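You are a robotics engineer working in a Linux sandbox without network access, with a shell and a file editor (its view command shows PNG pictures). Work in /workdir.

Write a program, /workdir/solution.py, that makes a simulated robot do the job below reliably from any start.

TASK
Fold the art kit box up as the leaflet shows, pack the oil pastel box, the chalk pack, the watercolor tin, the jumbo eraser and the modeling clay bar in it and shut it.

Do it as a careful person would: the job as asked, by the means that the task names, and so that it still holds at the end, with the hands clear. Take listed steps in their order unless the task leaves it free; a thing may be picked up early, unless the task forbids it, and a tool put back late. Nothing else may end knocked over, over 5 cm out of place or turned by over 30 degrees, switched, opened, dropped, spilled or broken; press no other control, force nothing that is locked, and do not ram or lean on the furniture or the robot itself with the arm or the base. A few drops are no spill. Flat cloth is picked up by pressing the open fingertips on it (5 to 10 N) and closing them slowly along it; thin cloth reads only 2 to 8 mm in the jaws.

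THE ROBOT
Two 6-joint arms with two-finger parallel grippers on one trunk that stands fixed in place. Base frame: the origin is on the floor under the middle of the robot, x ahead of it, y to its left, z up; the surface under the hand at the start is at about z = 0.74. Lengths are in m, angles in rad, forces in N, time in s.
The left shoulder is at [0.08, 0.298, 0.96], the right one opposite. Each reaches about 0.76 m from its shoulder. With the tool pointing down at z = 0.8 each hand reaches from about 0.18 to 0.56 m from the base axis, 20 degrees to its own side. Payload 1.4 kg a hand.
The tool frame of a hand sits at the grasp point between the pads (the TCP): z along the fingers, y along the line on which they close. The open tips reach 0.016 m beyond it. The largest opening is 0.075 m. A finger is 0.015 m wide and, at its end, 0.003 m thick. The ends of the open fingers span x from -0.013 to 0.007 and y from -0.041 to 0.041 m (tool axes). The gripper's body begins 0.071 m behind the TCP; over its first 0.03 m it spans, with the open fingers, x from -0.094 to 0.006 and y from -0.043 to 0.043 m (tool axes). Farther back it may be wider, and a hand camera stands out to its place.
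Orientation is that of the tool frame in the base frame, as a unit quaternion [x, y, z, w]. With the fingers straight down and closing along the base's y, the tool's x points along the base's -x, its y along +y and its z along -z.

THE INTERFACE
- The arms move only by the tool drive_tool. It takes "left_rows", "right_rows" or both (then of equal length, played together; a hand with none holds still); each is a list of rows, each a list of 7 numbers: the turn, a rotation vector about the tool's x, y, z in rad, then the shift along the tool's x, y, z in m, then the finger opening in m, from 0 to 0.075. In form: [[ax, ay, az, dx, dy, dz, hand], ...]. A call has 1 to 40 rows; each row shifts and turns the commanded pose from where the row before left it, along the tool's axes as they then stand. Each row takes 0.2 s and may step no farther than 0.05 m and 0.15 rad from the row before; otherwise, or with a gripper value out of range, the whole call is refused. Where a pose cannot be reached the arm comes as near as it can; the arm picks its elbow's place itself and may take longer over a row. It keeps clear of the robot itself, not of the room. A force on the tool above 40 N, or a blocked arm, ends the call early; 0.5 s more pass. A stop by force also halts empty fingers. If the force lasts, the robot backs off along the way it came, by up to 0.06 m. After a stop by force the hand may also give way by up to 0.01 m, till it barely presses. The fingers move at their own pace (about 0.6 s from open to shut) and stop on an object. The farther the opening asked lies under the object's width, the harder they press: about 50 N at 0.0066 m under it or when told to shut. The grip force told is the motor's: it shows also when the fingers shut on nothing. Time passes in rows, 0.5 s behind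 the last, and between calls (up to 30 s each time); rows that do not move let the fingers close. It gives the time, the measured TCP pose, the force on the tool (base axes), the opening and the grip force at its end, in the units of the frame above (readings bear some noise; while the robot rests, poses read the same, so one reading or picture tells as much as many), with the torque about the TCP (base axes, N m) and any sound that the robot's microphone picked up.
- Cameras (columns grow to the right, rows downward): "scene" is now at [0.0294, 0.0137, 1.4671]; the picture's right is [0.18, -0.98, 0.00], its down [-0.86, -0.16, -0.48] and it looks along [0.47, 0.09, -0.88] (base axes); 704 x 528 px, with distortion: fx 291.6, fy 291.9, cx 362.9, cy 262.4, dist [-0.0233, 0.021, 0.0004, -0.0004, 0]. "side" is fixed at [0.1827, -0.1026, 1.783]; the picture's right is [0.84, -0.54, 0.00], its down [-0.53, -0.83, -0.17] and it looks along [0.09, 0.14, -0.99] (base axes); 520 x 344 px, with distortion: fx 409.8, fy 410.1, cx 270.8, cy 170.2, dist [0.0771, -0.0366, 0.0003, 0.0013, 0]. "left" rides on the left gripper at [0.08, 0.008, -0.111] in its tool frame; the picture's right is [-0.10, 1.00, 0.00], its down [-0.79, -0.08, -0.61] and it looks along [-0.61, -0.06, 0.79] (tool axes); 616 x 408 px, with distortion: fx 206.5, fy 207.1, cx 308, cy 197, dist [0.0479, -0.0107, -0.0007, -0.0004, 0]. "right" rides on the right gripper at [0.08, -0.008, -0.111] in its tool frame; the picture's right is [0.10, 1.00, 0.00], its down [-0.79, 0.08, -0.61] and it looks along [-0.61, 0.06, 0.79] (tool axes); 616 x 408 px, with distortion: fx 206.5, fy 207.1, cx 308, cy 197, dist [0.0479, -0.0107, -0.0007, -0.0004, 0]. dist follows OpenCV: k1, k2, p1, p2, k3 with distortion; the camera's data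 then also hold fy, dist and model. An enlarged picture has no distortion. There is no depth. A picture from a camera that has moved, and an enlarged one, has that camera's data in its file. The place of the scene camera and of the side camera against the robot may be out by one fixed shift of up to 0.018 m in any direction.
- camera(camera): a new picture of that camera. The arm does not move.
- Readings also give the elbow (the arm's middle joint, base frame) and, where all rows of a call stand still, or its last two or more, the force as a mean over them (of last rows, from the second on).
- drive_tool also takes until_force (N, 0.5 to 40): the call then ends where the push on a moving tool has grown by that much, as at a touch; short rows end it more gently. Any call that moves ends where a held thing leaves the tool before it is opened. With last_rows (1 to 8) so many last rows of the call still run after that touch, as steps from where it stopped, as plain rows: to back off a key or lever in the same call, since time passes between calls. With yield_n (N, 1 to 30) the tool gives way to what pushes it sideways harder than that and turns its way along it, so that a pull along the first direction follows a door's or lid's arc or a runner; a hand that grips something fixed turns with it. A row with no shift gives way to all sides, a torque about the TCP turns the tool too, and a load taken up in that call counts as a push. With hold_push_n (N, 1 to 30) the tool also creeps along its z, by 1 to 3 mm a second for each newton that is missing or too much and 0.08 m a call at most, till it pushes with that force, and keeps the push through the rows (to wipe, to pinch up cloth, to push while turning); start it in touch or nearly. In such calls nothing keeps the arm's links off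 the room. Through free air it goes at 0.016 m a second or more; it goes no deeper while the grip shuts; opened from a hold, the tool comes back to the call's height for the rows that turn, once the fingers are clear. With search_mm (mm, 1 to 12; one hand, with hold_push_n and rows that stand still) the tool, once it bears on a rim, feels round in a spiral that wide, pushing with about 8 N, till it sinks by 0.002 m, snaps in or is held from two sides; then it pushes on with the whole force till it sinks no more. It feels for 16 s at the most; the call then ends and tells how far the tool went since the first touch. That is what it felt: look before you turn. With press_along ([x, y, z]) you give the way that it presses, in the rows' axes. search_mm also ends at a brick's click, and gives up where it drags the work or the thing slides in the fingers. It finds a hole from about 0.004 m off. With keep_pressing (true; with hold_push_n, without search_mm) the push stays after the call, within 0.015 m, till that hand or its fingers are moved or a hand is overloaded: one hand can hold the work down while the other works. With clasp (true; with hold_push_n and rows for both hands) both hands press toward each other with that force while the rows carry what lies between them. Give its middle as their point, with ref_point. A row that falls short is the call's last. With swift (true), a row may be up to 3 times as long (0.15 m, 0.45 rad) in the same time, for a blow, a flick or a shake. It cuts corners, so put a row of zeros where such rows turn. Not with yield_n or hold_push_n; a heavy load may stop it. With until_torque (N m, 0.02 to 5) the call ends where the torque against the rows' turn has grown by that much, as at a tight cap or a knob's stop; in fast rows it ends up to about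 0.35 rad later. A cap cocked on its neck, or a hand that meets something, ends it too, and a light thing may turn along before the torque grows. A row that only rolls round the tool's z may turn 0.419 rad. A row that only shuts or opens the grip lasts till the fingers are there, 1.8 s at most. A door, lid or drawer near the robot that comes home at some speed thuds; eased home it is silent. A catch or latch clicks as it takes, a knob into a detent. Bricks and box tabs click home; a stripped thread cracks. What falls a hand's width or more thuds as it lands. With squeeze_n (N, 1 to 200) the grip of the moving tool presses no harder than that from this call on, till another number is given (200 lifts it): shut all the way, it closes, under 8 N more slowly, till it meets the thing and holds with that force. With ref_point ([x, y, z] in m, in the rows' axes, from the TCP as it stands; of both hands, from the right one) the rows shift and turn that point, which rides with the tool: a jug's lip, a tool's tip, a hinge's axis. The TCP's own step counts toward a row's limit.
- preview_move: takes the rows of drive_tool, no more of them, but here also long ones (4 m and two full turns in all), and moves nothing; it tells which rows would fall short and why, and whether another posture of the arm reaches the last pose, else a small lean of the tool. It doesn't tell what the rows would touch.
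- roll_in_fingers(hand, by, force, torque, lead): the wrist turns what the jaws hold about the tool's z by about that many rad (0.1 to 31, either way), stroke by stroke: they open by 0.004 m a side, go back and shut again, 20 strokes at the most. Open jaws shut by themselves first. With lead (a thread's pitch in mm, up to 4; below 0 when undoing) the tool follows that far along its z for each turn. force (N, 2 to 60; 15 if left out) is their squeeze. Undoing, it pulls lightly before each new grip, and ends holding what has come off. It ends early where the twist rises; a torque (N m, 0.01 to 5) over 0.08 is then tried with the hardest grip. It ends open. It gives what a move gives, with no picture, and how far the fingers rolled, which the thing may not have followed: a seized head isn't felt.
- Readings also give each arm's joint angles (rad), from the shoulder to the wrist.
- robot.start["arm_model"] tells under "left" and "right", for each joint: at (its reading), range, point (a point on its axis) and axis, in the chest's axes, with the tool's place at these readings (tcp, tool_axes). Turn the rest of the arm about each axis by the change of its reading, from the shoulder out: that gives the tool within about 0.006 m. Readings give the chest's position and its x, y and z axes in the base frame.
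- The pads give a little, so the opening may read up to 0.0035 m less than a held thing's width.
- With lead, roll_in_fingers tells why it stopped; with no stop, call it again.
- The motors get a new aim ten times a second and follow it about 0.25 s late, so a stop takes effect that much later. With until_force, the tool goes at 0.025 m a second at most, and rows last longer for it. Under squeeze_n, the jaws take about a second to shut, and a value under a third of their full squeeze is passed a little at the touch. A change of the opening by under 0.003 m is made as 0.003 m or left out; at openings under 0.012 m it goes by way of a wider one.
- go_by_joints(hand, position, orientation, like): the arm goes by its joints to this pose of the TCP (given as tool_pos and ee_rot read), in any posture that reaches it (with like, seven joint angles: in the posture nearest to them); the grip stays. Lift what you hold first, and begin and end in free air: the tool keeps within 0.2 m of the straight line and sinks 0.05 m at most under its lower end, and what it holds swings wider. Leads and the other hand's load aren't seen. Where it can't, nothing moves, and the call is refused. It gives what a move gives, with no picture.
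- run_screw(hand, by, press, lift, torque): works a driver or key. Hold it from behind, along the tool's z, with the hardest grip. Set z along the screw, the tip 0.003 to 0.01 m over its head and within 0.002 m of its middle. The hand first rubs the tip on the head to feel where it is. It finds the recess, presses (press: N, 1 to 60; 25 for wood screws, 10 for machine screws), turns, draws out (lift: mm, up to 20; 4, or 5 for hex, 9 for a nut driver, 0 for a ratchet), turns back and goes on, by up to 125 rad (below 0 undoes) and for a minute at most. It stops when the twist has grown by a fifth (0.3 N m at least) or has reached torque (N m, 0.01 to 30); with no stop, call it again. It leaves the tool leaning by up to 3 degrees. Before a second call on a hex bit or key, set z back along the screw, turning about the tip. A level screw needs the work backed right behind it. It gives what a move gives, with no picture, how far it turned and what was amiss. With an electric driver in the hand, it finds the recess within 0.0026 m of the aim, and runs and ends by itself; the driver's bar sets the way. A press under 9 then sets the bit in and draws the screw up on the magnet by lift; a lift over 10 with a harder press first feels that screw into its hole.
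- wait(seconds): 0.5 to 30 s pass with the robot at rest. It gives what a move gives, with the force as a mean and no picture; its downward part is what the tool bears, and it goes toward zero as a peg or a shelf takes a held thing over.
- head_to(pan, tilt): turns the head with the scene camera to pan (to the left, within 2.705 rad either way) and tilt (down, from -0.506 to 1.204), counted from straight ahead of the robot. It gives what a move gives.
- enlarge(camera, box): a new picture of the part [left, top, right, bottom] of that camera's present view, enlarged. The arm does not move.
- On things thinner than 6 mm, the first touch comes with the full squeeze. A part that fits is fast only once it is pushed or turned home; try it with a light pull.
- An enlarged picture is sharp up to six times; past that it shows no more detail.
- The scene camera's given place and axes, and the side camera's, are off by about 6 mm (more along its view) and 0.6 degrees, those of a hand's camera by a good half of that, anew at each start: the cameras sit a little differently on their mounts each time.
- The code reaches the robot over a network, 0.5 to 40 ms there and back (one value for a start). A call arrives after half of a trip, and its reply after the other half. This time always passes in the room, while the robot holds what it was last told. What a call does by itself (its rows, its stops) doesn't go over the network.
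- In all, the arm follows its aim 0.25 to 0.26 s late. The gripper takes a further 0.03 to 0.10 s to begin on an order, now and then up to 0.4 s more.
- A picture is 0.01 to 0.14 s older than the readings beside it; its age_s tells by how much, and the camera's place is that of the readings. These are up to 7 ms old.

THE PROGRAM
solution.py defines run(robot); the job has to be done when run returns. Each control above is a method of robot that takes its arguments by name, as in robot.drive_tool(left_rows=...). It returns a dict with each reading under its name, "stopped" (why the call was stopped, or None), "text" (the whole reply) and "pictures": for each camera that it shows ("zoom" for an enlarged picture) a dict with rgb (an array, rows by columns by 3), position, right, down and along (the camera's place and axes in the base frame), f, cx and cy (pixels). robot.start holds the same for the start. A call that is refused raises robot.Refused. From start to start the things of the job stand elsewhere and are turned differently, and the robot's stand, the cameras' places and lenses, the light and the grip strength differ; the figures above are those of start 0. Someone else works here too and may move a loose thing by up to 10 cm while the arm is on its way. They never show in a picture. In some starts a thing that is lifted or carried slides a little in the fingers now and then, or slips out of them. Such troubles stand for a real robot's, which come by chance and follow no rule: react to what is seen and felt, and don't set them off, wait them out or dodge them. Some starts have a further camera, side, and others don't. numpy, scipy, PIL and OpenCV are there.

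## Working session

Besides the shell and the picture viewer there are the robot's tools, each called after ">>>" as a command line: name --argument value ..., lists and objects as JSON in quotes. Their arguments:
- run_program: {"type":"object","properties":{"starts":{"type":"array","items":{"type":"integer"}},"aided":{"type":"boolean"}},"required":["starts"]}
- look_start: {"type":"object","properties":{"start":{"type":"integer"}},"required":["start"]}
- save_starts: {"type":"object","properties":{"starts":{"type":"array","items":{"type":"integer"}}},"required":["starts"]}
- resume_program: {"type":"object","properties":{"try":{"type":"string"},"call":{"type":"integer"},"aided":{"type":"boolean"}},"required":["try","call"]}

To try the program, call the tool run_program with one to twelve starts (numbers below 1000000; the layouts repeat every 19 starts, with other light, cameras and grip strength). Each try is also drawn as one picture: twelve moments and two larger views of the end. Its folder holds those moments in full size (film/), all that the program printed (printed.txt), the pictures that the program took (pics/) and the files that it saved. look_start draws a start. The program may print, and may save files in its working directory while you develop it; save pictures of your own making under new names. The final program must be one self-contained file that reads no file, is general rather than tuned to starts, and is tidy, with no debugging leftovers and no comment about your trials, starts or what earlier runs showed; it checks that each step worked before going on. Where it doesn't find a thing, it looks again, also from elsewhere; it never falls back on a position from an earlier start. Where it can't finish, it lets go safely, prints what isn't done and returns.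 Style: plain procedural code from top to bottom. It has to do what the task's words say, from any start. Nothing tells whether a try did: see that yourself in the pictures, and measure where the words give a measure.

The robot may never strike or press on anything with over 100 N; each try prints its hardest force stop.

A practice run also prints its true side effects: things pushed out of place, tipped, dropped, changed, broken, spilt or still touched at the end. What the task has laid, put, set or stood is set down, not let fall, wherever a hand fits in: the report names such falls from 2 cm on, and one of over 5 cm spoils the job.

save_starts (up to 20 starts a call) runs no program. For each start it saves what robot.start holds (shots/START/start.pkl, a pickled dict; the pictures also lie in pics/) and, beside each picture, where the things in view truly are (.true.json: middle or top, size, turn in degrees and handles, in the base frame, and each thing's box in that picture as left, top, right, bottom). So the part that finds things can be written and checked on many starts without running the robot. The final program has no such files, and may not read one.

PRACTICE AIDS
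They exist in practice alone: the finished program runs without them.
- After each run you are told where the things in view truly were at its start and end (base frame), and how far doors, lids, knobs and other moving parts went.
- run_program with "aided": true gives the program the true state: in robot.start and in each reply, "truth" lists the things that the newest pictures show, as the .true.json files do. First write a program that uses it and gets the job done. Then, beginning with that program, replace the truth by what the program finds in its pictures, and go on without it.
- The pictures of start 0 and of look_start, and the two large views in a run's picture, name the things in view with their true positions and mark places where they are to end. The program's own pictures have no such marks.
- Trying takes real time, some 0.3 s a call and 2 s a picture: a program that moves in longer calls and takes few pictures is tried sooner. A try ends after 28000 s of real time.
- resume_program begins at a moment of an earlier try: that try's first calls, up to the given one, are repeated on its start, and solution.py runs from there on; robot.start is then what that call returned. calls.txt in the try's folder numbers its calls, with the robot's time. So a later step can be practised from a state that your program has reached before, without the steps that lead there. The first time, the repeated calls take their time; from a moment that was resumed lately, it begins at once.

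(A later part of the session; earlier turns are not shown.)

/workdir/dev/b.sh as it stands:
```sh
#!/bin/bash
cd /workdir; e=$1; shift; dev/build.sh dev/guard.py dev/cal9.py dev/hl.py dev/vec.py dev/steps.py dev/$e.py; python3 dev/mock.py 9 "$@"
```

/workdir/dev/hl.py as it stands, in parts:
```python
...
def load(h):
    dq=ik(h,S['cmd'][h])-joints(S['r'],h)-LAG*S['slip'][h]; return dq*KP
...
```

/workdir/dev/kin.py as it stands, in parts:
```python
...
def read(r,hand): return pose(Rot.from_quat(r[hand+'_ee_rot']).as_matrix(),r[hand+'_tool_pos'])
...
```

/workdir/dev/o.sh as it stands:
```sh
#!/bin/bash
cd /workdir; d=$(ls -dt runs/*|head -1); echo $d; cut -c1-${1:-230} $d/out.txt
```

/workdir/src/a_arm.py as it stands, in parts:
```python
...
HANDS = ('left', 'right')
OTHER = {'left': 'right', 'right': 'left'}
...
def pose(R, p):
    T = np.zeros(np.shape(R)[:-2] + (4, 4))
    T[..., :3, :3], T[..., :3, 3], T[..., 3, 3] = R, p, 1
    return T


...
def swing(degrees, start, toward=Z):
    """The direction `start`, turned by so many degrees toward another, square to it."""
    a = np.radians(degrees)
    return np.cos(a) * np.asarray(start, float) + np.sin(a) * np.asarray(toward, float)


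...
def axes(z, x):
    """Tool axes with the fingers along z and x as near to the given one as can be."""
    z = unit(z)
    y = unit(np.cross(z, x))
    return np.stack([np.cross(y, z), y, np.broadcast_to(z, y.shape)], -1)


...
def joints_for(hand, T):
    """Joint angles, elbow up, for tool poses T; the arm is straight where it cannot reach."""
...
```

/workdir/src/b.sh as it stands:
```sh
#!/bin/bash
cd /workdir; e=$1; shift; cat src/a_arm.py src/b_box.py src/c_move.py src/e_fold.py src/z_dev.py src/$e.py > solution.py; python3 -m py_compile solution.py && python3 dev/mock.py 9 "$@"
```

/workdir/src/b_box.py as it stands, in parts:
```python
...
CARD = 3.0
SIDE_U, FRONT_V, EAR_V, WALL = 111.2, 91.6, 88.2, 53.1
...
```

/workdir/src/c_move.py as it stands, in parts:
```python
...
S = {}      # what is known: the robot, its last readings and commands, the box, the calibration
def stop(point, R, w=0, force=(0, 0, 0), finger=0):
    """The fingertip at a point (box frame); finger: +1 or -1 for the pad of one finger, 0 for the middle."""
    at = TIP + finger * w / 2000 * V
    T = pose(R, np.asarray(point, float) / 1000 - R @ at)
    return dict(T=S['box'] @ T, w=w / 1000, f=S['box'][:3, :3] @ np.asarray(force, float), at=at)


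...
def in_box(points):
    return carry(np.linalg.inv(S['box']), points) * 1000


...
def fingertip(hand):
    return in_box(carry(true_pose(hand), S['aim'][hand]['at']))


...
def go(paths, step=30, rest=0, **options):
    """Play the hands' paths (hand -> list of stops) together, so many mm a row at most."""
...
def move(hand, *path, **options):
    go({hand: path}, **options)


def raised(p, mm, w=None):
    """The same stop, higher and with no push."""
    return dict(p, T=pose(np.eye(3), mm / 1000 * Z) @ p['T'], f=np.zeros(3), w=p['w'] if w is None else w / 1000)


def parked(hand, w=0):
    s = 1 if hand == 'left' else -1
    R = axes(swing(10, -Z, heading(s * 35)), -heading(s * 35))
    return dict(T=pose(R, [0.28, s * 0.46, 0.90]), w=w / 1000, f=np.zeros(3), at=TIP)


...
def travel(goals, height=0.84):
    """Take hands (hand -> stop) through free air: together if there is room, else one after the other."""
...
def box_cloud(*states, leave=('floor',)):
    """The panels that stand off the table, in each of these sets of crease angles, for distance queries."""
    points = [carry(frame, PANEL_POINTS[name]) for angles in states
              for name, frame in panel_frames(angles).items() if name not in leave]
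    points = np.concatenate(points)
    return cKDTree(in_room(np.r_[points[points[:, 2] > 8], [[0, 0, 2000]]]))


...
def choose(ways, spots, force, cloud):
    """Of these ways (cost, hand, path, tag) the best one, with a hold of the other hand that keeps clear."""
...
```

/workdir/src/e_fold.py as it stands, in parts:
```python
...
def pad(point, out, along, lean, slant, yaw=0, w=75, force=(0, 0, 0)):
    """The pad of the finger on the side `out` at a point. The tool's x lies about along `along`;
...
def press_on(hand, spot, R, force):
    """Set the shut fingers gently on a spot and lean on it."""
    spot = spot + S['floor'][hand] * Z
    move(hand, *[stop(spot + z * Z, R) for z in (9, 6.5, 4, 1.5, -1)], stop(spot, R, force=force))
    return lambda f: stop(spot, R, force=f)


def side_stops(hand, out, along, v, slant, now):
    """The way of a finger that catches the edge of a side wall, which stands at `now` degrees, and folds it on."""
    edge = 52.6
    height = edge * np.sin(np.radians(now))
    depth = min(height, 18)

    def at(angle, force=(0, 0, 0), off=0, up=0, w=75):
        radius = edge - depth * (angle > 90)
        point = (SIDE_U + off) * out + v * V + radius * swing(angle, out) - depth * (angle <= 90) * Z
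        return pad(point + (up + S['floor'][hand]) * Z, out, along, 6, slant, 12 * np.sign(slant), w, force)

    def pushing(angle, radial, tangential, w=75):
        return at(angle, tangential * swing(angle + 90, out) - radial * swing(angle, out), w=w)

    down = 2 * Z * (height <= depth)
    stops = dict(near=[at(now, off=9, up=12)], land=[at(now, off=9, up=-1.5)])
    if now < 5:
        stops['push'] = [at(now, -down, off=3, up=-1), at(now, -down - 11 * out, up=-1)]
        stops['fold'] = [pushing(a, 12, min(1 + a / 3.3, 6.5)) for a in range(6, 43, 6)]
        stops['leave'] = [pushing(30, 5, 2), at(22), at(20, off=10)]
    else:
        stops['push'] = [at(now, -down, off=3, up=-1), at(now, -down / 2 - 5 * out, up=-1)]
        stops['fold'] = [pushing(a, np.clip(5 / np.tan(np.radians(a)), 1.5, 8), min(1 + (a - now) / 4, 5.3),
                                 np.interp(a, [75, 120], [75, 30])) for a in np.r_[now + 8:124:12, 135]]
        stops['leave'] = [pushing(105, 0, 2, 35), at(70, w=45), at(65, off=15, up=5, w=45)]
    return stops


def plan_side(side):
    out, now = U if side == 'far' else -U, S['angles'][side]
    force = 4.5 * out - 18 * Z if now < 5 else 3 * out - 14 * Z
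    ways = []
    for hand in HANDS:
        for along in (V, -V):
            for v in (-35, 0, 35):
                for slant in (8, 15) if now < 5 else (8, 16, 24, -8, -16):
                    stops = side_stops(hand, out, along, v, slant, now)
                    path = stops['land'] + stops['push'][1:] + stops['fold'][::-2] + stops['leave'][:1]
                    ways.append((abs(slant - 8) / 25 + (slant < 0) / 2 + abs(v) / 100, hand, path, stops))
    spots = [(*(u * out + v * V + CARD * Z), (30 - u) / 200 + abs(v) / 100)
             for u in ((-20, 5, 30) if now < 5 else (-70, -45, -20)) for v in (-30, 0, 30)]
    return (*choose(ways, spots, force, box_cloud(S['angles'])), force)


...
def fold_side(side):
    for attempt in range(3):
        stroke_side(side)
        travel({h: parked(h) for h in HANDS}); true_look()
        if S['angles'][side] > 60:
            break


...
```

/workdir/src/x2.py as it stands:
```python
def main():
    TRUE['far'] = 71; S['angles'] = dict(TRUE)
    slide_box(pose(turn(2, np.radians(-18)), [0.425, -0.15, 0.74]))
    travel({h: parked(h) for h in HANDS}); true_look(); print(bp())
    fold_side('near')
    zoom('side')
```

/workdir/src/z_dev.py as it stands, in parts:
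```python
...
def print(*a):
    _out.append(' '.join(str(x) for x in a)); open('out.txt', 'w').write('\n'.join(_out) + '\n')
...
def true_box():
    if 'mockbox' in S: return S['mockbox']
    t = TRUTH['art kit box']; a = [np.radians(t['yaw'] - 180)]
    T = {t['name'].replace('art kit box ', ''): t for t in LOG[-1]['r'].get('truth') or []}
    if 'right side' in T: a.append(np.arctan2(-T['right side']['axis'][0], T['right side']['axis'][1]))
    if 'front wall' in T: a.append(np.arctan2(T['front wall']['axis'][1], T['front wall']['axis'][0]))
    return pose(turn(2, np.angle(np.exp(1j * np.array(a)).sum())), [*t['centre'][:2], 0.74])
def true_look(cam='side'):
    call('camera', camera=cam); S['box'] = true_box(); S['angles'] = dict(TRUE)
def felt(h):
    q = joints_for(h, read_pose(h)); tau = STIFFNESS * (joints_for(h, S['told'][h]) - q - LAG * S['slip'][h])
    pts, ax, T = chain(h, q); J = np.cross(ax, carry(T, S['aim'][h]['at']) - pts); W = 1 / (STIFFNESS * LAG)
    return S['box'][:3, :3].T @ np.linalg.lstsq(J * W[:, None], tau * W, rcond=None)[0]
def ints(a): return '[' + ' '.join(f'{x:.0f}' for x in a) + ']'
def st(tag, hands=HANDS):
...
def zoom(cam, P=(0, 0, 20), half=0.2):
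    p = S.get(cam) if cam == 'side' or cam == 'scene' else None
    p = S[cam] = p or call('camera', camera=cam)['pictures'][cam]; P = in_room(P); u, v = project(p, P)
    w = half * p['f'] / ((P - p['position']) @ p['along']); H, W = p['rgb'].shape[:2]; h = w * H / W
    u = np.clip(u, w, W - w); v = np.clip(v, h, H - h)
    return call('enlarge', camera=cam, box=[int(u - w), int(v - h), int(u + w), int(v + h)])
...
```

```bash
cd /workdir; cat > src/x4.py <<'EOF'
def trial_stops(hand, out, along, v, slant, yaw, lean, radial, top=16):
    edge = 52.6
    def at(angle, force=(0, 0, 0), off=0, up=0, w=75):
        point = (SIDE_U + off) * out + v * V + edge * swing(angle, out)
        return pad(point + (up + S['floor'][hand]) * Z, out, along, lean, slant, yaw, w, force)
    def pushing(angle, radial, tangential):
        return at(angle, tangential * swing(angle + 90, out) - radial * swing(angle, out))
    down = 2 * Z
    return dict(near=[at(0, off=9, up=12)], land=[at(0, off=9, up=-1.5)],
        push=[at(0, -down, off=3, up=-1), at(0, -down - radial * out, up=-1)],
        fold=[pushing(a, radial, min(1 + a / 3.3, 6.5)) for a in np.linspace(0, top, 4)[1:]],
        leave=[pushing(8, radial / 2, 1), at(10, up=8), at(10, off=9, up=8)])
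def main():
    TRUE['far'] = 71; S['angles'] = dict(TRUE)
    out = -U; hand = 'left'; holder = 'right'
    force = 6 * out - 18 * Z
    for slant, yaw, lean in ((-8, -12, 6), (8, 12, 6), (0, 0, 6), (-8, -12, 14), (8, 12, 14), (0, 0, 14), (-8, 0, 8), (8, 0, 8), (-4, -25, 8), (4, 25, 8)):
        S['box'] = true_box()
        ways = []
        for v in (0, 35):
            stops = trial_stops(hand, out, V, v, slant, yaw, lean, 12)
            ways.append((v / 100, hand, stops['land'] + stops['push'][1:] + stops['fold'][-1:], v))
        spots = [(*(u * out + v * V + CARD * Z), (30 - u) / 200 + abs(v) / 100) for u in (-20, 5, 30) for v in (-30, 0, 30)]
        try: cost, hand, v, spot, R, gap = choose(ways, spots, force, box_cloud(S['angles']))
        except Trouble: print('no plan', slant, yaw, lean); continue
        print('plan', slant, yaw, lean, 'v', v, spot, round(cost, 2))
        travel({hand: trial_stops(hand, out, V, v, slant, yaw, lean, 12)['near'][0], holder: stop(spot + 12 * Z, R)})
        hold = press_on(holder, spot, R, force * Z)
        for radial in (12, 9):
            stops = trial_stops(hand, out, V, v, slant, yaw, lean, radial)
            f = force * [radial / 12, 1, 1]
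            move(hand, *stops['land'], step=3)
            go({hand: stops['push'], holder: [hold(force * Z), hold(f)]}); a = ints(fingertip(hand)) + ints(felt(hand))
            move(hand, *stops['fold']); print('  ', radial, a, ints(fingertip(hand)), ints(felt(hand)), 'near', TRUE['near'], 'box', ints(in_box(true_box()[:3, 3])))
            go({hand: stops['leave'], holder: [hold(f * [0.5, 0.5, 1]), hold(force * Z)]})
        move(holder, hold(0 * Z), raised(hold(0 * Z), 10))
EOF
src/b.sh x4 runs/037_start9 24
```

```text
plan -8 -12 6 v 35 [-30. -30.   3.] 1.27
plan 8 12 6 v 35 [-30. -30.   3.] 2.22
plan 0 0 6 v 35 [-30.   0.   3.] 1.04
plan -8 -12 14 v 35 [-30.   0.   3.] 1.02
no plan 8 12 14
plan 0 0 14 v 35 [-30.   0.   3.] 1.9
plan -8 0 8 v 35 [-30.   0.   3.] 1.33
plan 8 0 8 v 35 [-30.   0.   3.] 1.01
plan -4 -25 8 v 0 [-30. -30.   3.] 0.93
no plan 4 25 8
call 15 {'left BODY': np.float64(0.002)}
call 17 {'left BODY': np.float64(0.002)}
call 20 {'left BODY': np.float64(0.001)}
call 21 {'left BODY': np.float64(-0.001)}
call 24 {'left BODY': np.float64(0.001)}
call 26 {'left BODY': np.float64(0.004)}
call 29 {'ARMS': np.float64(0.005)}
call 48 {'left BODY': np.float64(0.0)}
call 50 {'left BODY': np.float64(-0.0)}
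call 53 {'left BODY': np.float64(0.004)}
call 54 {'left BODY': np.float64(0.001)}
call 57 {'left BODY': np.float64(0.004)}
call 59 {'left BODY': np.float64(0.004)}
call 62 {'ARMS': np.float64(0.006)}
call 66 {'ARMS': np.float64(0.006)}
call 73 {'ARMS': np.float64(0.005)}
mock ok 91 calls 158 s
```

>>> resume_program --try "runs/037_start9" --call 43 --aided true

```text
start 9: the program ran to its end; ended at 121 s after 35 calls; force stops 0; side effects: art box is still touched; picture: runs/042_start9/film.png
truly, at the start (base frame, m): art kit box middle [0.394, -0.123, 0.741], turned 172.0 degrees; oil pastel box middle [0.494, 0.243, 0.754], turned -76.0 degrees; art kit box inside top [0.394, -0.125, 0.743], turned 172.0 degrees; chalk pack middle [0.416, 0.239, 0.755], turned -80.0 degrees; watercolor tin middle [0.347, 0.213, 0.753], turned -76.0 degrees; jumbo eraser middle [0.281, 0.212, 0.754], turned -80.0 degrees; modeling clay bar middle [0.227, 0.188, 0.755], turned -76.0 degrees; art kit box right side middle [0.257, -0.105, 0.741], turned to 0.0 degrees (shut 90.0, open 0.0); art kit box right front ear middle [0.273, 0.012, 0.741], turned to -0.0 degrees (shut 90.0, open 0.0); art kit box front wall middle [0.41, -0.006, 0.741], turned to -0.0 degrees (shut 90.0, open 0.0); art kit box wall top middle [0.414, 0.024, 0.741], turned to -0.0 degrees (shut 90.0, open 0.0); supplies mat middle [0.366, 0.223, 0.742], turned -78.0 degrees; art kit box right back ear middle [0.242, -0.221, 0.741], turned to 0.0 degrees (shut 90.0, open 0.0); art kit box inner wall middle [0.418, 0.053, 0.741], turned to -0.0 degrees (shut 90.0, open 0.0); art kit box back wall middle [0.378, -0.24, 0.741], turned to -0.0 degrees (shut 90.0, open 0.0); art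 kit box left front ear middle [0.546, -0.025, 0.741], turned to -0.0 degrees (shut 90.0, open 0.0)
truly, at the end (base frame, m): art kit box middle [0.4, -0.125, 0.742], turned 169.0 degrees; oil pastel box middle [0.494, 0.243, 0.754], turned -76.0 degrees; art kit box inside top [0.4, -0.127, 0.743], turned 169.0 degrees; chalk pack middle [0.416, 0.239, 0.755], turned -80.0 degrees; watercolor tin middle [0.347, 0.213, 0.753], turned -76.0 degrees; jumbo eraser middle [0.281, 0.212, 0.754], turned -80.0 degrees; modeling clay bar middle [0.227, 0.188, 0.755], turned -76.0 degrees; art kit box right side middle [0.265, -0.099, 0.742], turned to -0.3 degrees (shut 90.0, open 0.0); art kit box right front ear middle [0.287, 0.016, 0.742], turned to -0.0 degrees (shut 90.0, open 0.0); art kit box back wall middle [0.378, -0.241, 0.742], turned to 0.0 degrees (shut 90.0, open 0.0); art kit box right back ear middle [0.243, -0.215, 0.742], turned to 0.0 degrees (shut 90.0, open 0.0); art kit box left side middle [0.519, -0.148, 0.767], turned to 70.4 degrees (shut 90.0, open 0.0); art kit box front wall middle [0.423, -0.009, 0.742], turned to 0.1 degrees (shut 90.0, open 0.0); art kit box left back ear middle [0.497, -0.263, 0.766], turned to -1.3 degrees (shut 90.0, open 0.0); art kit box wall top middle [0.428, 0.02, 0.742], turned to -0.0 degrees (shut 90.0, open 0.0); art kit box lid middle [0.357, -0.352, 0.742], turned to -0.0 degrees (shut 90.0, open 0.0)
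truly, parts that move: art kit box right side turns from 90 (shut) to 0 (open) degrees: 0 at the start, -0.3 to 14.1 on the way, -0.3 at the end; art kit box right front ear turns from 90 (shut) to 0 (open) degrees: -0 at the start, -0 to -0 on the way, -0 at the end; art kit box front wall turns from 90 (shut) to 0 (open) degrees: -0 at the start, -0 to 0.1 on the way, 0.1 at the end; art kit box wall top turns from 90 (shut) to 0 (open) degrees: -0 at the start, -0 to -0 on the way, -0 at the end; art kit box right back ear turns from 90 (shut) to 0 (open) degrees: 0 at the start, 0 to 0 on the way, 0 at the end; art kit box inner wall turns from 90 (shut) to 0 (open) degrees: -0 at the start, -0 to -0 on the way, -0 at the end; art kit box back wall turns from 90 (shut) to 0 (open) degrees: -0 at the start, -0 to 0.1 on the way, 0 at the end; art kit box left front ear turns from 90 (shut) to 0 (open) degrees: -0 at the start, -0 to -0 on the way, -0 at the end
```

```bash
cd /workdir; dev/o.sh
```

```text
runs/042_start9
plan -8 -12 6 v 35 [-30. -30.   3.] 1.27
   12 [-166 36 3][12 -0 -3] [-161 39 12] [13 -1 4] near 8.5 box [3 0 0]
   9 [-161 40 4][9 -1 -5] [-159 40 17] [9 -1 2] near 14.0 box [3 0 0]
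plan 8 12 6 v 35 [-30. -30.   3.] 1.97
TROUBLE 19 stopped: stopped in row 4 (left hand): the arm was blocked; the commanded pose is now the measured one
box 0.400 -0.125 -11 far=70 far_back=-1
```

```bash
cd /workdir; cat > dev/lg.py <<'EOF'
import pickle, sys, glob, os, numpy as np
np.set_printoptions(precision=3, suppress=True, linewidth=200)
d = sorted(glob.glob('/workdir/runs/*'), key=os.path.getmtime)[-1] if len(sys.argv) < 4 else sys.argv[3]
L = pickle.load(open(d + '/log.pkl', 'rb'))
for i in range(int(sys.argv[1]), min(int(sys.argv[2]) + 1, len(L))):
    e = L[i]; r = e['r']; kw = e['kw']
    print(i, e['name'], {k: (len(v) if 'rows' in k else v) for k, v in kw.items()}, 't', r.get('time'), r.get('stopped'))
    for h in ('left', 'right'):
        if h + '_tool_pos' in r: print('    ', h[0], np.array(r[h + '_tool_pos']), 'F', r[h + '_force'], 'q', np.array(r[h + '_joint angles']), 'w', r[h + '_gripper_width'])
EOF
python3 dev/lg.py 15 19
```

```text
15 drive_tool {'left_rows': 11, 'right_rows': 11} t 113.3 None
     l [ 0.267 -0.074  0.771] F [-0.2, -0.6, 0.7] q [ 1.134  0.77   0.     1.611  0.595  1.559 -0.808] w 0.0751
     r [ 0.366 -0.159  0.77 ] F [-1.6, 0.9, 2.9] q [ 0.147  0.836  0.     1.698  0.806  0.864 -0.408] w 0.0
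16 drive_tool {'right_rows': 11} t 116.1 None
     l [ 0.267 -0.073  0.771] F [-0.2, -0.8, -0.4] q [ 1.134  0.77   0.     1.611  0.595  1.559 -0.808] w 0.0751
     r [ 0.368 -0.16   0.757] F [-3.1, 0.0, 19.6] q [ 0.145  0.867  0.     1.698  0.768  0.869 -0.407] w 0.0
17 drive_tool {'left_rows': 5} t 117.6 None
     l [ 0.267 -0.074  0.765] F [-1.3, -0.2, 6.7] q [ 1.134  0.778  0.     1.623  0.567  1.559 -0.808] w 0.0751
     r [ 0.368 -0.16   0.757] F [-3.0, 0.7, 18.3] q [ 0.145  0.867  0.     1.698  0.768  0.869 -0.407] w 0.0
18 drive_tool {'left_rows': 6, 'right_rows': 6} t 119.3 None
     l [ 0.279 -0.074  0.766] F [-13.4, 1.4, 4.0] q [ 1.119  0.799  0.     1.585  0.588  1.578 -0.824] w 0.0751
     r [ 0.363 -0.16   0.757] F [6.7, 0.2, 18.2] q [ 0.148  0.867  0.     1.707  0.775  0.869 -0.405] w 0.0
19 drive_tool {'left_rows': 4} t 121.2 stopped in row 4 (left hand): the arm was blocked; the commanded pose is now the measured one
     l [ 0.277 -0.068  0.774] F [-0.8, 0.0, -0.1] q [ 1.107  0.787  0.     1.564  0.654  1.552 -0.819] w 0.0751
     r [ 0.367 -0.157  0.762] F [2.3, -0.5, 0.5] q [ 0.141  0.866  0.     1.698  0.78   0.843 -0.398] w 0.0
```

View /workdir/runs/042_start9/film.png

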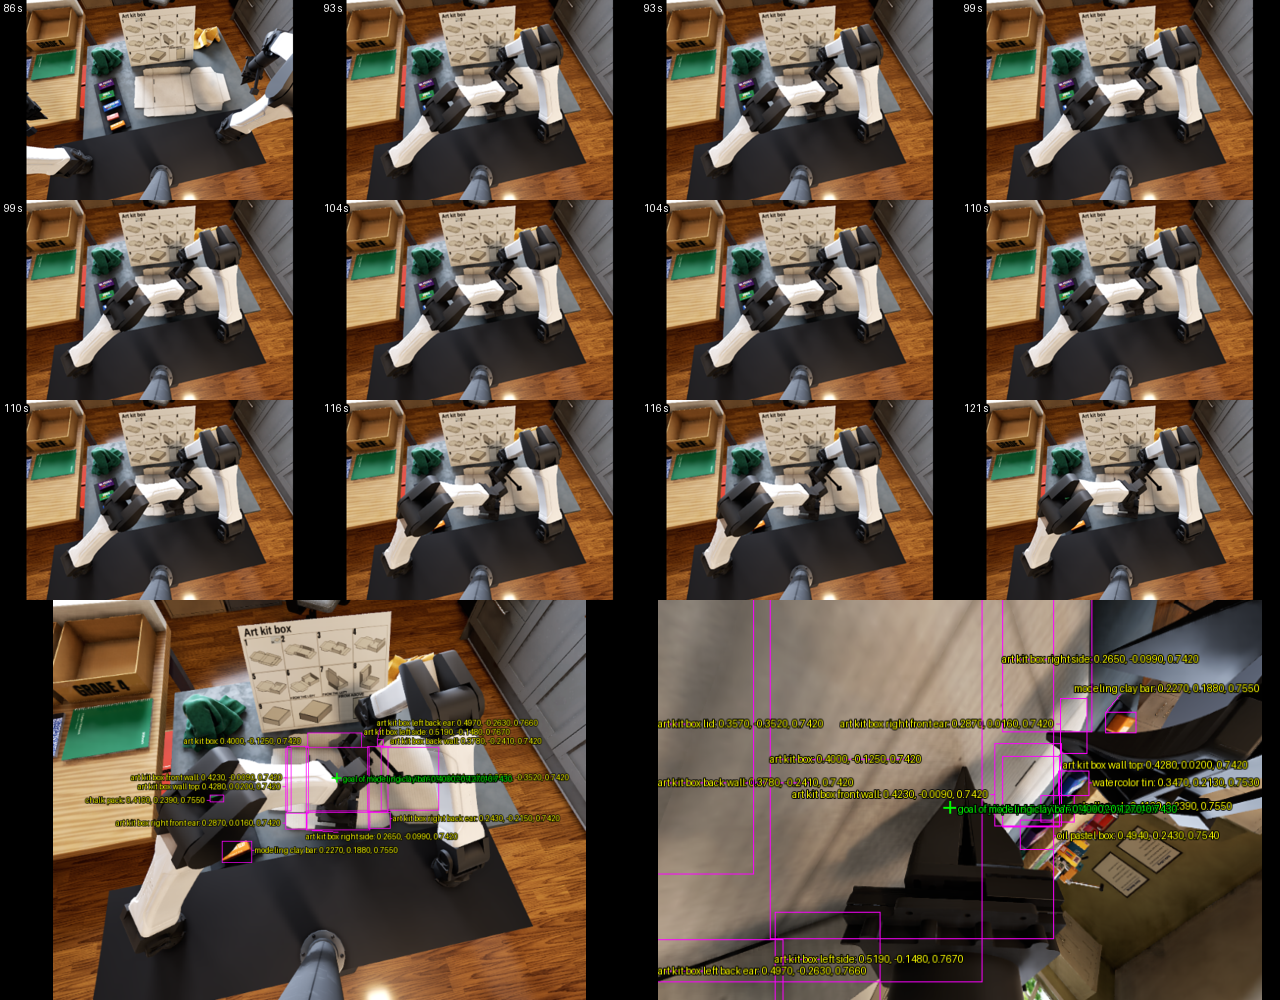

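```bash
cd /workdir; cat > dev/blocked.py <<'EOF'
import pickle, glob, re, sys, numpy as np
exec(open('/workdir/src/a_arm.py').read())
np.set_printoptions(precision=3, suppress=True, linewidth=200)
def rp(r, h): return pose(Rotation.from_quat(r[h + '_ee_rot']).as_matrix(), r[h + '_tool_pos'])
res = []
for f in sorted(glob.glob('/workdir/runs/*/log.pkl')):
    L = pickle.load(open(f, 'rb'))
    for i, e in enumerate(L):
        if not isinstance(e, dict) or e.get('name') != 'drive_tool' or 'told' not in e: continue
        r = e['r']
        for h in HANDS:
            if h not in e['told']: continue
            T = e['told'][h].copy(); rows = e['kw'].get(h + '_rows') or []
            n = len(rows)
            m = re.search(r'row (\d+)', r['stopped'] or '')
            if m: n = int(m.group(1))
            for a in rows[:n]: T = T @ pose(Rotation.from_rotvec(a[:3]).as_matrix(), a[3:6])
            M = rp(r, h); dq = joints_for(h, T) - joints_for(h, M); d = np.linalg.norm(T[:3, 3] - M[:3, 3]); ang = Rotation.from_matrix(T[:3,:3].T @ M[:3,:3]).magnitude()
            if r['stopped'] and 'blocked' in r['stopped'] and h in r['stopped']: print('BLOCK', f[14:24], i, h, round(d, 3), round(ang, 3), dq)
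            elif not r['stopped']: res.append((d, ang, dq, f[14:24], i, h))
for key, nm in ((lambda x: x[0], 'dist'), (lambda x: x[1], 'ang'), (lambda x: np.abs(x[2]).max(), 'dq')):
    print(nm)
    for x in sorted(res, key=key)[-4:]: print('  ', round(x[0], 3), round(x[1], 3), x[2], x[3:])
EOF
python3 dev/blocked.py
```

```text
BLOCK 032_start9 8 left 0.159 0.471 [-0.005  0.14   0.086  0.239 -0.04   0.031]
BLOCK 042_start9 19 left 0.115 0.396 [-0.052 -0.052 -0.058 -0.231  0.195 -0.086]
dist
   0.102 0.255 [-0.001  0.117  0.073  0.038 -0.128  0.03 ] ('035_start9', 10, 'left')
   0.114 0.481 [ 0.046  0.039  0.061  0.338 -0.107  0.086] ('037_start9', 10, 'right')
   0.118 0.322 [-0.002  0.129  0.054  0.101 -0.173  0.037] ('037_start9', 7, 'left')
   0.118 0.324 [-0.001  0.13   0.05   0.105 -0.173  0.038] ('037_start9', 8, 'left')
ang
   0.095 0.388 [ 0.034  0.035  0.053  0.267 -0.088  0.065] ('035_start9', 11, 'right')
   0.097 0.395 [ 0.04   0.007  0.053  0.297 -0.089  0.077] ('035_start9', 12, 'right')
   0.1 0.407 [ 0.041  0.013  0.05   0.306 -0.097  0.075] ('034_start9', 12, 'right')
   0.114 0.481 [ 0.046  0.039  0.061  0.338 -0.107  0.086] ('037_start9', 10, 'right')
dq
   0.095 0.388 [ 0.039  0.041  0.044  0.271 -0.085  0.067] ('037_start9', 9, 'right')
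   0.097 0.395 [ 0.04   0.007  0.053  0.297 -0.089  0.077] ('035_start9', 12, 'right')
   0.1 0.407 [ 0.041  0.013  0.05   0.306 -0.097  0.075] ('034_start9', 12, 'right')
   0.114 0.481 [ 0.046  0.039  0.061  0.338 -0.107  0.086] ('037_start9', 10, 'right')
```

```bash
cd /workdir; python3 - <<'EOF'
s=open('src/x4.py').read()
s=s.replace("for radial in (12, 9):","for radial in (9, 7, 5):")
s=s.replace("((-8, -12, 6), (8, 12, 6), (0, 0, 6), (-8, -12, 14), (8, 12, 14), (0, 0, 14), (-8, 0, 8), (8, 0, 8), (-4, -25, 8), (4, 25, 8))","((-8, -12, 6), (8, 12, 6), (0, 0, 6), (-8, -12, 14), (0, 0, 14), (-8, 0, 8), (8, 0, 8), (-4, -25, 8))")
s=s.replace("trial_stops(hand, out, V, v, slant, yaw, lean, 12)","trial_stops(hand, out, V, v, slant, yaw, lean, 9)")
s=s.replace("            stops = trial_stops(hand, out, V, v, slant, yaw, lean, radial)\n","            S['box'] = true_box(); stops = trial_stops(hand, out, V, v, slant, yaw, lean, radial)\n")
s=s.replace("hold = press_on(holder, spot, R, force * Z)","press_on(holder, spot, R, force * Z); P = dict(S['aim'][holder]); B = S['box'][:3, :3]; hold = lambda f: dict(P, f=B @ f)")
open('src/x4.py','w').write(s)
EOF
src/b.sh x4 runs/037_start9 24 | grep -v call
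```

```text
plan -8 -12 6 v 35 [-30. -30.   3.] 1.27
plan 8 12 6 v 35 [-30.   0.   3.] 1.99
plan 0 0 6 v 35 [-30.   0.   3.] 1.01
plan -8 -12 14 v 35 [-30.   0.   3.] 1.02
plan 0 0 14 v 35 [-30.   0.   3.] 1.9
plan -8 0 8 v 35 [-30.   0.   3.] 1.25
plan 8 0 8 v 35 [-30.   0.   3.] 1.01
plan -4 -25 8 v 0 [-30. -30.   3.] 0.92
```

>>> resume_program --try "runs/037_start9" --call 43 --aided true

```text
start 9: the program ran to its end; ended at 294 s after 243 calls; force stops 0; side effects: none; picture: runs/043_start9/film.png
truly, at the start (base frame, m): art kit box middle [0.394, -0.123, 0.741], turned 172.0 degrees; oil pastel box middle [0.494, 0.243, 0.754], turned -76.0 degrees; art kit box inside top [0.394, -0.125, 0.743], turned 172.0 degrees; chalk pack middle [0.416, 0.239, 0.755], turned -80.0 degrees; watercolor tin middle [0.347, 0.213, 0.753], turned -76.0 degrees; jumbo eraser middle [0.281, 0.212, 0.754], turned -80.0 degrees; modeling clay bar middle [0.227, 0.188, 0.755], turned -76.0 degrees; art kit box right side middle [0.257, -0.105, 0.741], turned to 0.0 degrees (shut 90.0, open 0.0); art kit box right front ear middle [0.273, 0.012, 0.741], turned to -0.0 degrees (shut 90.0, open 0.0); art kit box front wall middle [0.41, -0.006, 0.741], turned to -0.0 degrees (shut 90.0, open 0.0); art kit box wall top middle [0.414, 0.024, 0.741], turned to -0.0 degrees (shut 90.0, open 0.0); supplies mat middle [0.366, 0.223, 0.742], turned -78.0 degrees; art kit box right back ear middle [0.242, -0.221, 0.741], turned to 0.0 degrees (shut 90.0, open 0.0); art kit box inner wall middle [0.418, 0.053, 0.741], turned to -0.0 degrees (shut 90.0, open 0.0); art kit box back wall middle [0.378, -0.24, 0.741], turned to -0.0 degrees (shut 90.0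, open 0.0); art kit box left front ear middle [0.546, -0.025, 0.741], turned to -0.0 degrees (shut 90.0, open 0.0)
truly, at the end (base frame, m): art kit box middle [0.395, -0.121, 0.741], turned 172.0 degrees; oil pastel box middle [0.494, 0.243, 0.754], turned -76.0 degrees; art kit box inside top [0.394, -0.123, 0.743], turned 172.0 degrees; chalk pack middle [0.416, 0.239, 0.755], turned -80.0 degrees; watercolor tin middle [0.347, 0.213, 0.753], turned -76.0 degrees; jumbo eraser middle [0.281, 0.212, 0.754], turned -80.0 degrees; modeling clay bar middle [0.227, 0.188, 0.755], turned -76.0 degrees; art kit box right side middle [0.258, -0.101, 0.742], turned to 0.0 degrees (shut 90.0, open 0.0); art kit box back wall middle [0.377, -0.238, 0.742], turned to 0.0 degrees (shut 90.0, open 0.0); art kit box right front ear middle [0.276, 0.016, 0.742], turned to 0.0 degrees (shut 90.0, open 0.0); art kit box right back ear middle [0.241, -0.217, 0.742], turned to 0.1 degrees (shut 90.0, open 0.0); art kit box left side middle [0.514, -0.139, 0.767], turned to 70.3 degrees (shut 90.0, open 0.0); art kit box left back ear middle [0.497, -0.255, 0.766], turned to -1.1 degrees (shut 90.0, open 0.0); art kit box front wall middle [0.412, -0.004, 0.742], turned to 0.1 degrees (shut 90.0, open 0.0); art kit box lid middle [0.361, -0.35, 0.742], turned to -0.0 degrees (shut 90.0, open 0.0); art kit box wall top middle [0.417, 0.025, 0.742], turned to -0.0 degrees (shut 90.0, open 0.0)
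truly, parts that move: art kit box right side turns from 90 (shut) to 0 (open) degrees: 0 at the start, 0 to 13.2 on the way, 0 at the end; art kit box right front ear turns from 90 (shut) to 0 (open) degrees: -0 at the start, -0 to -0 on the way, 0 at the end; art kit box front wall turns from 90 (shut) to 0 (open) degrees: -0 at the start, -0 to 0.1 on the way, 0.1 at the end; art kit box wall top turns from 90 (shut) to 0 (open) degrees: -0 at the start, -0 to -0 on the way, -0 at the end; art kit box right back ear turns from 90 (shut) to 0 (open) degrees: 0 at the start, 0 to 0.1 on the way, 0.1 at the end; art kit box inner wall turns from 90 (shut) to 0 (open) degrees: -0 at the start, -0 to -0 on the way, -0 at the end; art kit box back wall turns from 90 (shut) to 0 (open) degrees: -0 at the start, -0 to 0.1 on the way, 0 at the end; art kit box left front ear turns from 90 (shut) to 0 (open) degrees: -0 at the start, -0 to -0 on the way, -0 at the end
```

```bash
cd /workdir; dev/o.sh
```

```text
runs/043_start9
plan -8 -12 6 v 35 [-30. -30.   3.] 1.27
   9 [-164 36 4][9 -0 -3] [-162 37 15] [10 -0 3] near 11.8 box [1 0 0]
   7 [-165 37 4][7 -0 -5] [-163 38 14] [8 -1 3] near 12.3 box [0 0 0]
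   5 [-164 37 4][5 -0 -4] [-139 36 24] [3 -0 1] near 0.0 box [0 0 0]
plan 8 12 6 v 35 [-30.   0.   3.] 1.9
   9 [-165 38 3][9 -1 -4] [-164 38 13] [10 -0 4] near 10.6 box [0 0 0]
   7 [-164 39 3][7 -1 -3] [-163 39 13] [8 -1 4] near 11.0 box [0 0 0]
   5 [-165 38 3][5 -1 -4] [-163 39 14] [6 -0 4] near 11.6 box [0 0 0]
plan 0 0 6 v 35 [-30.   0.   3.] 1.02
   9 [-163 38 3][9 -1 -4] [-162 39 14] [10 -1 3] near 11.7 box [0 0 0]
   7 [-163 39 3][7 -1 -3] [-161 39 14] [8 -1 4] near 13.2 box [0 0 0]
   5 [-163 40 3][5 -1 -3] [-161 40 15] [6 -1 5] near 12.0 box [0 0 0]
plan -8 -12 14 v 35 [-30.   0.   3.] 1.02
   9 [-165 38 5][9 -0 -2] [-163 38 15] [10 -0 2] near 11.4 box [0 0 0]
   7 [-164 39 5][7 -0 -4] [-163 39 16] [8 -1 3] near 13.1 box [0 0 0]
   5 [-164 37 5][5 -0 -4] [-162 38 16] [6 -0 5] near 12.1 box [0 0 0]
plan 0 0 14 v 35 [-30.   0.   3.] 1.78
   9 [-163 37 4][9 -0 -3] [-162 38 14] [10 -0 3] near 11.7 box [0 0 0]
   7 [-163 37 3][7 -0 -3] [-162 38 14] [8 -0 4] near 11.9 box [0 0 0]
   5 [-163 37 4][5 -0 -3] [-141 34 21] [3 -0 3] near 0.0 box [0 0 0]
plan -8 0 8 v 35 [-30.   0.   3.] 1.14
   9 [-164 39 4][9 -1 -3] [-94 31 38] [0 -1 2] near 0.0 box [0 -0 0]
   7 [-164 38 4][7 -0 -3] [-108 32 34] [0 -1 1] near 0.0 box [0 -0 0]
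   5 [-164 38 4][5 -0 -3] [-123 36 33] [0 -1 2] near 0.0 box [0 -0 0]
plan 8 0 8 v 35 [-30.   0.   3.] 1.02
   9 [-164 41 3][9 -1 -2] [-163 42 12] [10 -0 5] near 9.9 box [0 -0 0]
   7 [-164 41 3][7 -1 -3] [-163 42 13] [8 -1 5] near 11.1 box [0 -0 0]
   5 [-164 40 3][5 -1 -4] [-162 41 13] [6 -0 6] near 11.4 box [0 -0 0]
plan -4 -25 8 v 0 [-30. -30.   3.] 0.92
   9 [-167 3 4][9 -1 -2] [-165 4 14] [10 -1 6] near 11.8 box [0 -0 0]
   7 [-167 4 3][7 -1 -3] [-165 4 15] [9 -1 3] near 13.2 box [0 -0 0]
   5 [-167 3 4][5 -0 -3] [-165 4 15] [6 -1 5] near 12.7 box [0 -0 0]
box 0.395 -0.121 -8 far=70 far_back=-1
```

```bash
cd /workdir; python3 - <<'EOF'
s=open('src/e_fold.py').read()
s=s.replace("stops['push'] = [at(now, -down, off=3, up=-1), at(now, -down - 11 * out, up=-1)]\n        stops['fold'] = [pushing(a, 12, min(1 + a / 3.3, 6.5)) for a in range(6, 43, 6)]",
"stops['push'] = [at(now, -down, off=3, up=-1), at(now, -down - 9 * out, up=-1)]\n        stops['fold'] = [pushing(a, 9.5, min(1 + a / 3.3, 5.5)) for a in range(6, 43, 6)]")
s=s.replace("force = 4.5 * out - 18 * Z if now < 5","force = 5.5 * out - 18 * Z if now < 5")
s=s.replace("for slant in (8, 15) if now < 5 else (8, 16, 24, -8, -16):","for slant in (8, 15, -8) if now < 5 else (8, 16, 24, -8, -16):")
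s=s.replace("(abs(slant - 8) / 25 + (slant < 0) / 2 + abs(v) / 100, hand","(abs(slant - 4) / 25 + abs(v) / 100, hand")
open('src/e_fold.py','w').write(s)
open('src/x2.py','w').write('''def main():
    TRUE['far'] = 71; S['angles'] = dict(TRUE)
    fold_side('near')
''')
EOF
src/b.sh x2 runs/037_start9 24
```

```text
plan near 1.73 left [-136 42 2] [[-0.21, 0.97, 0.14], [0.07, 0.16, -0.98]] [-30. -30.   3.] [[-0.81, -0.58, -0.09], [-0.32, 0.56, -0.77]] 0.024
plan near 1.86 left [-134 -6 2] [[0.19, 0.89, -0.41], [0.02, -0.42, -0.91]] [20.  0.  3.] [[-0.08, 0.97, 0.25], [-0.35, 0.2, -0.91]] 0.022
call 9 {'ARMS': np.float64(0.005)}
call 12 {'left BODY': np.float64(0.004)}
call 14 {'left BODY': np.float64(0.004)}
mock ok 19 calls 46 s
```

>>> resume_program --try "runs/037_start9" --call 43 --aided true

```text
start 9: the program ran to its end; ended at 138 s after 37 calls; force stops 0; side effects: none; picture: runs/044_start9/film.png
truly, at the start (base frame, m): art kit box middle [0.394, -0.123, 0.741], turned 172.0 degrees; oil pastel box middle [0.494, 0.243, 0.754], turned -76.0 degrees; art kit box inside top [0.394, -0.125, 0.743], turned 172.0 degrees; chalk pack middle [0.416, 0.239, 0.755], turned -80.0 degrees; watercolor tin middle [0.347, 0.213, 0.753], turned -76.0 degrees; jumbo eraser middle [0.281, 0.212, 0.754], turned -80.0 degrees; modeling clay bar middle [0.227, 0.188, 0.755], turned -76.0 degrees; art kit box right side middle [0.257, -0.105, 0.741], turned to 0.0 degrees (shut 90.0, open 0.0); art kit box right front ear middle [0.273, 0.012, 0.741], turned to -0.0 degrees (shut 90.0, open 0.0); art kit box front wall middle [0.41, -0.006, 0.741], turned to -0.0 degrees (shut 90.0, open 0.0); art kit box wall top middle [0.414, 0.024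, 0.741], turned to -0.0 degrees (shut 90.0, open 0.0); supplies mat middle [0.366, 0.223, 0.742], turned -78.0 degrees; art kit box right back ear middle [0.242, -0.221, 0.741], turned to 0.0 degrees (shut 90.0, open 0.0); art kit box inner wall middle [0.418, 0.053, 0.741], turned to -0.0 degrees (shut 90.0, open 0.0); art kit box back wall middle [0.378, -0.24, 0.741], turned to -0.0 degrees (shut 90.0, open 0.0); art kit box left front ear middle [0.546, -0.025, 0.741], turned to -0.0 degrees (shut 90.0, open 0.0)
truly, at the end (base frame, m): art kit box middle [0.395, -0.122, 0.741], turned 172.0 degrees; oil pastel box middle [0.494, 0.243, 0.754], turned -76.0 degrees; art kit box inside top [0.394, -0.123, 0.743], turned 172.0 degrees; chalk pack middle [0.416, 0.239, 0.755], turned -80.0 degrees; watercolor tin middle [0.347, 0.213, 0.753], turned -76.0 degrees; jumbo eraser middle [0.281, 0.212, 0.754], turned -80.0 degrees; modeling clay bar middle [0.227, 0.188, 0.755], turned -76.0 degrees; art kit box lid flap middle [0.345, -0.458, 0.741], turned to 0.0 degrees (shut 90.0, open 0.0); art kit box right lid wing middle [0.234, -0.335, 0.742], turned to 0.0 degrees (shut 90.0, open 0.0); art kit box lid middle [0.361, -0.351, 0.742], turned to -0.0 degrees (shut 90.0, open 0.0); art kit box right back ear middle [0.257, -0.22, 0.766], turned to -1.0 degrees (shut 90.0, open 0.0); art kit box left lid wing middle [0.486, -0.373, 0.742], turned to 0.0 degrees (shut 90.0, open 0.0); art kit box back wall middle [0.377, -0.239, 0.742], turned to 0.0 degrees (shut 90.0, open 0.0); supplies mat middle [0.366, 0.223, 0.742], turned -78.0 degrees; art kit box left back ear middle [0.497, -0.256, 0.766], turned to -1.3 degrees (shut 90.0, open 0.0); art kit box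 right side middle [0.275, -0.104, 0.766], turned to 69.0 degrees (shut 90.0, open 0.0)
truly, parts that move: art kit box right side turns from 90 (shut) to 0 (open) degrees: 0 at the start, 0 to 136.5 on the way, 69 at the end; art kit box right front ear turns from 90 (shut) to 0 (open) degrees: -0 at the start, -3.3 to -0 on the way, -1 at the end; art kit box front wall turns from 90 (shut) to 0 (open) degrees: -0 at the start, -0 to -0 on the way, 0 at the end; art kit box wall top turns from 90 (shut) to 0 (open) degrees: -0 at the start, -0 to -0 on the way, -0 at the end; art kit box right back ear turns from 90 (shut) to 0 (open) degrees: 0 at the start, -1 to 0 on the way, -1 at the end; art kit box inner wall turns from 90 (shut) to 0 (open) degrees: -0 at the start, -0 to -0 on the way, -0 at the end; art kit box back wall turns from 90 (shut) to 0 (open) degrees: -0 at the start, -0 to 0.1 on the way, 0 at the end; art kit box left front ear turns from 90 (shut) to 0 (open) degrees: -0 at the start, -1.3 to -0 on the way, -1.3 at the end
```

```bash
cd /workdir; dev/o.sh
```

```text
runs/044_start9
plan near 1.73 left [-136 42 2] [[-0.21, 0.97, 0.14], [0.07, 0.16, -0.98]] [-30. -30.   3.] [[-0.81, -0.58, -0.09], [-0.32, 0.56, -0.77]] 0.024
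7 push |l [-165 35 4] e[-1 0 5] F[9 -0 -3] w75 |r [-31 -31 4] e[-1 -1 5] F[-6 0 -18] w0 |box [-0 0 1] -8 0 far=71 far_back=-1
8 fold |l [-157 38 29] e[-7 3 -6] F[11 -1 0] w75 |r [-30 -30 4] e[0 -0 4] F[-6 0 -19] w0 |box [2 0 1] -8 0 near=28
9 off |l [-173 37 14] e[-2 2 -4] F[0 -0 2] w75 |r [-34 -29 7] e[-4 1 -3] F[1 -1 1] w0 |box [1 1 2] -8 0 near=7
plan near 1.85 left [-136 29 2] [[0.19, 0.89, -0.41], [0.02, -0.42, -0.91]] [20.  0.  3.] [[-0.15, 0.99, 0.06], [-0.41, 0.0, -0.91]] 0.033
16 push |l [-164 37 4] e[-1 2 5] F[6 -2 -5] w75 |r [20 1 2] e[-0 1 3] F[-3 -0 -13] w0 |box [-0 -0 1] -8 0 far_front=-1
17 fold |l [-79 36 37] e[0 1 5] F[3 -0 -7] w30 |r [20 1 2] e[-0 1 3] F[-3 -0 -13] w0 |box [-0 -0 1] -8 0 near=136 near_front=-3
18 off |l [-148 35 46] e[-0 0 0] F[0 -0 -0] w46 |r [15 -1 4] e[-5 -1 -5] F[1 -0 1] w0 |box [-0 -0 1] -8 0 near=69 near_front=-1 near_back=-1
box 0.395 -0.122 -8 far=70 near=69 far_front=-1 near_front=-1 far_back=-1 near_back=-1
```

```bash
cd /workdir; tail -3 runs/044_start9/calls.txt; python3 - <<'EOF'
import pickle; print(len(pickle.load(open('/workdir/runs/044_start9/log.pkl','rb'))))
EOF
cat >> src/e_fold.py <<'EOF'


def ear_stops(out, end, along, lean, slant, roll):
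    """The inner finger sweeps the ear round its crease, then both pinch it against its wall."""
    R = axes(swing(lean, swing(slant, -Z, -along), -out), swing(roll, swing(slant, along, -Z), out))
    middle = 109 + 26 * np.tan(np.radians(lean))

    def at(u, v, w, inward=0, back=0, z=28):
        return stop(u * out + v * end + z * Z, R, w, -inward * out - back * end)

    return dict(near=[at(152, 128, 6, z=65)],
                fold=[at(152, 128, 6), at(131, 127, 38, 2), at(120, 118, 60, 1.8, 0.8), at(112, 102, 72, 1, 1.7),
                      at(111, 82, 70, 0, 2), at(middle, 62, 55, 0, 1.5), at(middle, 52, 35, 0, 0.7), at(middle, 52, 22)],
                leave=[at(middle, 62, 55), at(111, 85, 70), at(112, 108, 72), at(112, 112, 72, z=75)])


def fold_ear(side, which):
    out, end = U if side == 'far' else -U, V if which == 'front' else -V
    ways = []
    for hand in HANDS:
        for along in (end, -end):
            for lean in (0, -10, 10, -20, 20):
                for tilt in (25, 15, 35, 5, -5):
                    for roll in (0, -15, 15):
                        stops = ear_stops(out, end, along, lean, tilt * (along @ end), roll)
                        cost = abs(lean) / 20 + abs(roll) / 25 + abs(tilt - (25 if along @ end > 0 else 5)) / 20
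                        ways.append((cost, hand, stops['near'] + stops['fold'][:4:3] + stops['fold'][-3::2], stops))
    spots = [(*(u * out + v * end + CARD * Z), np.hypot(u, v) / 150) for u in (-50, 0) for v in (-50, -10)]
    cost, hand, stops, spot, R, gap = choose(ways, spots, -12 * Z, box_cloud(S['angles']))
    print('plan', side, which, round(cost, 2), hand, (S['box'][:3, :3].T @ stops['near'][0]['T'][:3, [0, 2]]).T.round(2).tolist(), spot, R[:, [0, 2]].T.round(2).tolist(), round(gap, 3))
    holder = OTHER[hand]
    travel({hand: stops['near'][0], holder: stop(spot + 12 * Z, R)})
    hold = press_on(holder, spot, R, -12 * Z)
    move(hand, *stops['fold'][:5], step=15); st('swept')
    move(hand, *stops['fold'][5:], step=15, rest=2); st('pinched')
    move(hand, *stops['leave']); st('left')
    move(holder, hold(0 * Z), raised(hold(0 * Z), 10))
EOF
cat > src/x2.py <<'EOF'
def main():
    TRUE['far'] = 70; TRUE['near'] = 69; S['angles'] = dict(TRUE)
    for which in ('front', 'back'):
        for side in ('near', 'far'):
            fold_ear(side, which); S['box'] = true_box(); S['angles'] = dict(TRUE)
    travel({h: parked(h) for h in HANDS}); true_look(); zoom('side')
EOF
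time src/b.sh x2 runs/044_start9 20
```

```text
78 137.2 s preview_move
79 137.9 s drive_tool
80 137.9 s camera
22
plan near front 0.33 left [[-0.0, 0.91, -0.42], [0.0, -0.42, -0.91]] [  0. -10.   3.] [[-0.5, -0.87, 0.0], [-0.12, 0.07, -0.99]] 0.028
plan far front 1.41 left [[0.0, 0.82, -0.57], [0.17, -0.56, -0.81]] [  0. -10.   3.] [[-0.93, 0.3, 0.21], [-0.14, 0.24, -0.96]] 0.03
plan near back 1.54 right [[0.0, -0.91, -0.42], [-0.17, 0.42, -0.89]] [ 0. 10.  3.] [[-0.53, 0.77, -0.34], [-0.0, -0.41, -0.91]] 0.023
plan far back 0.69 right [[0.0, 1.0, 0.09], [0.0, 0.09, -1.0]] [ 0. 10.  3.] [[-0.68, -0.61, -0.4], [0.35, 0.2, -0.91]] 0.032
call 16 {'right BODY': np.float64(0.005)}
call 18 {'right BODY': np.float64(0.003)}
mock ok 32 calls 72 s
real	0m2.491s
user	0m2.579s
sys	0m0.084s
```

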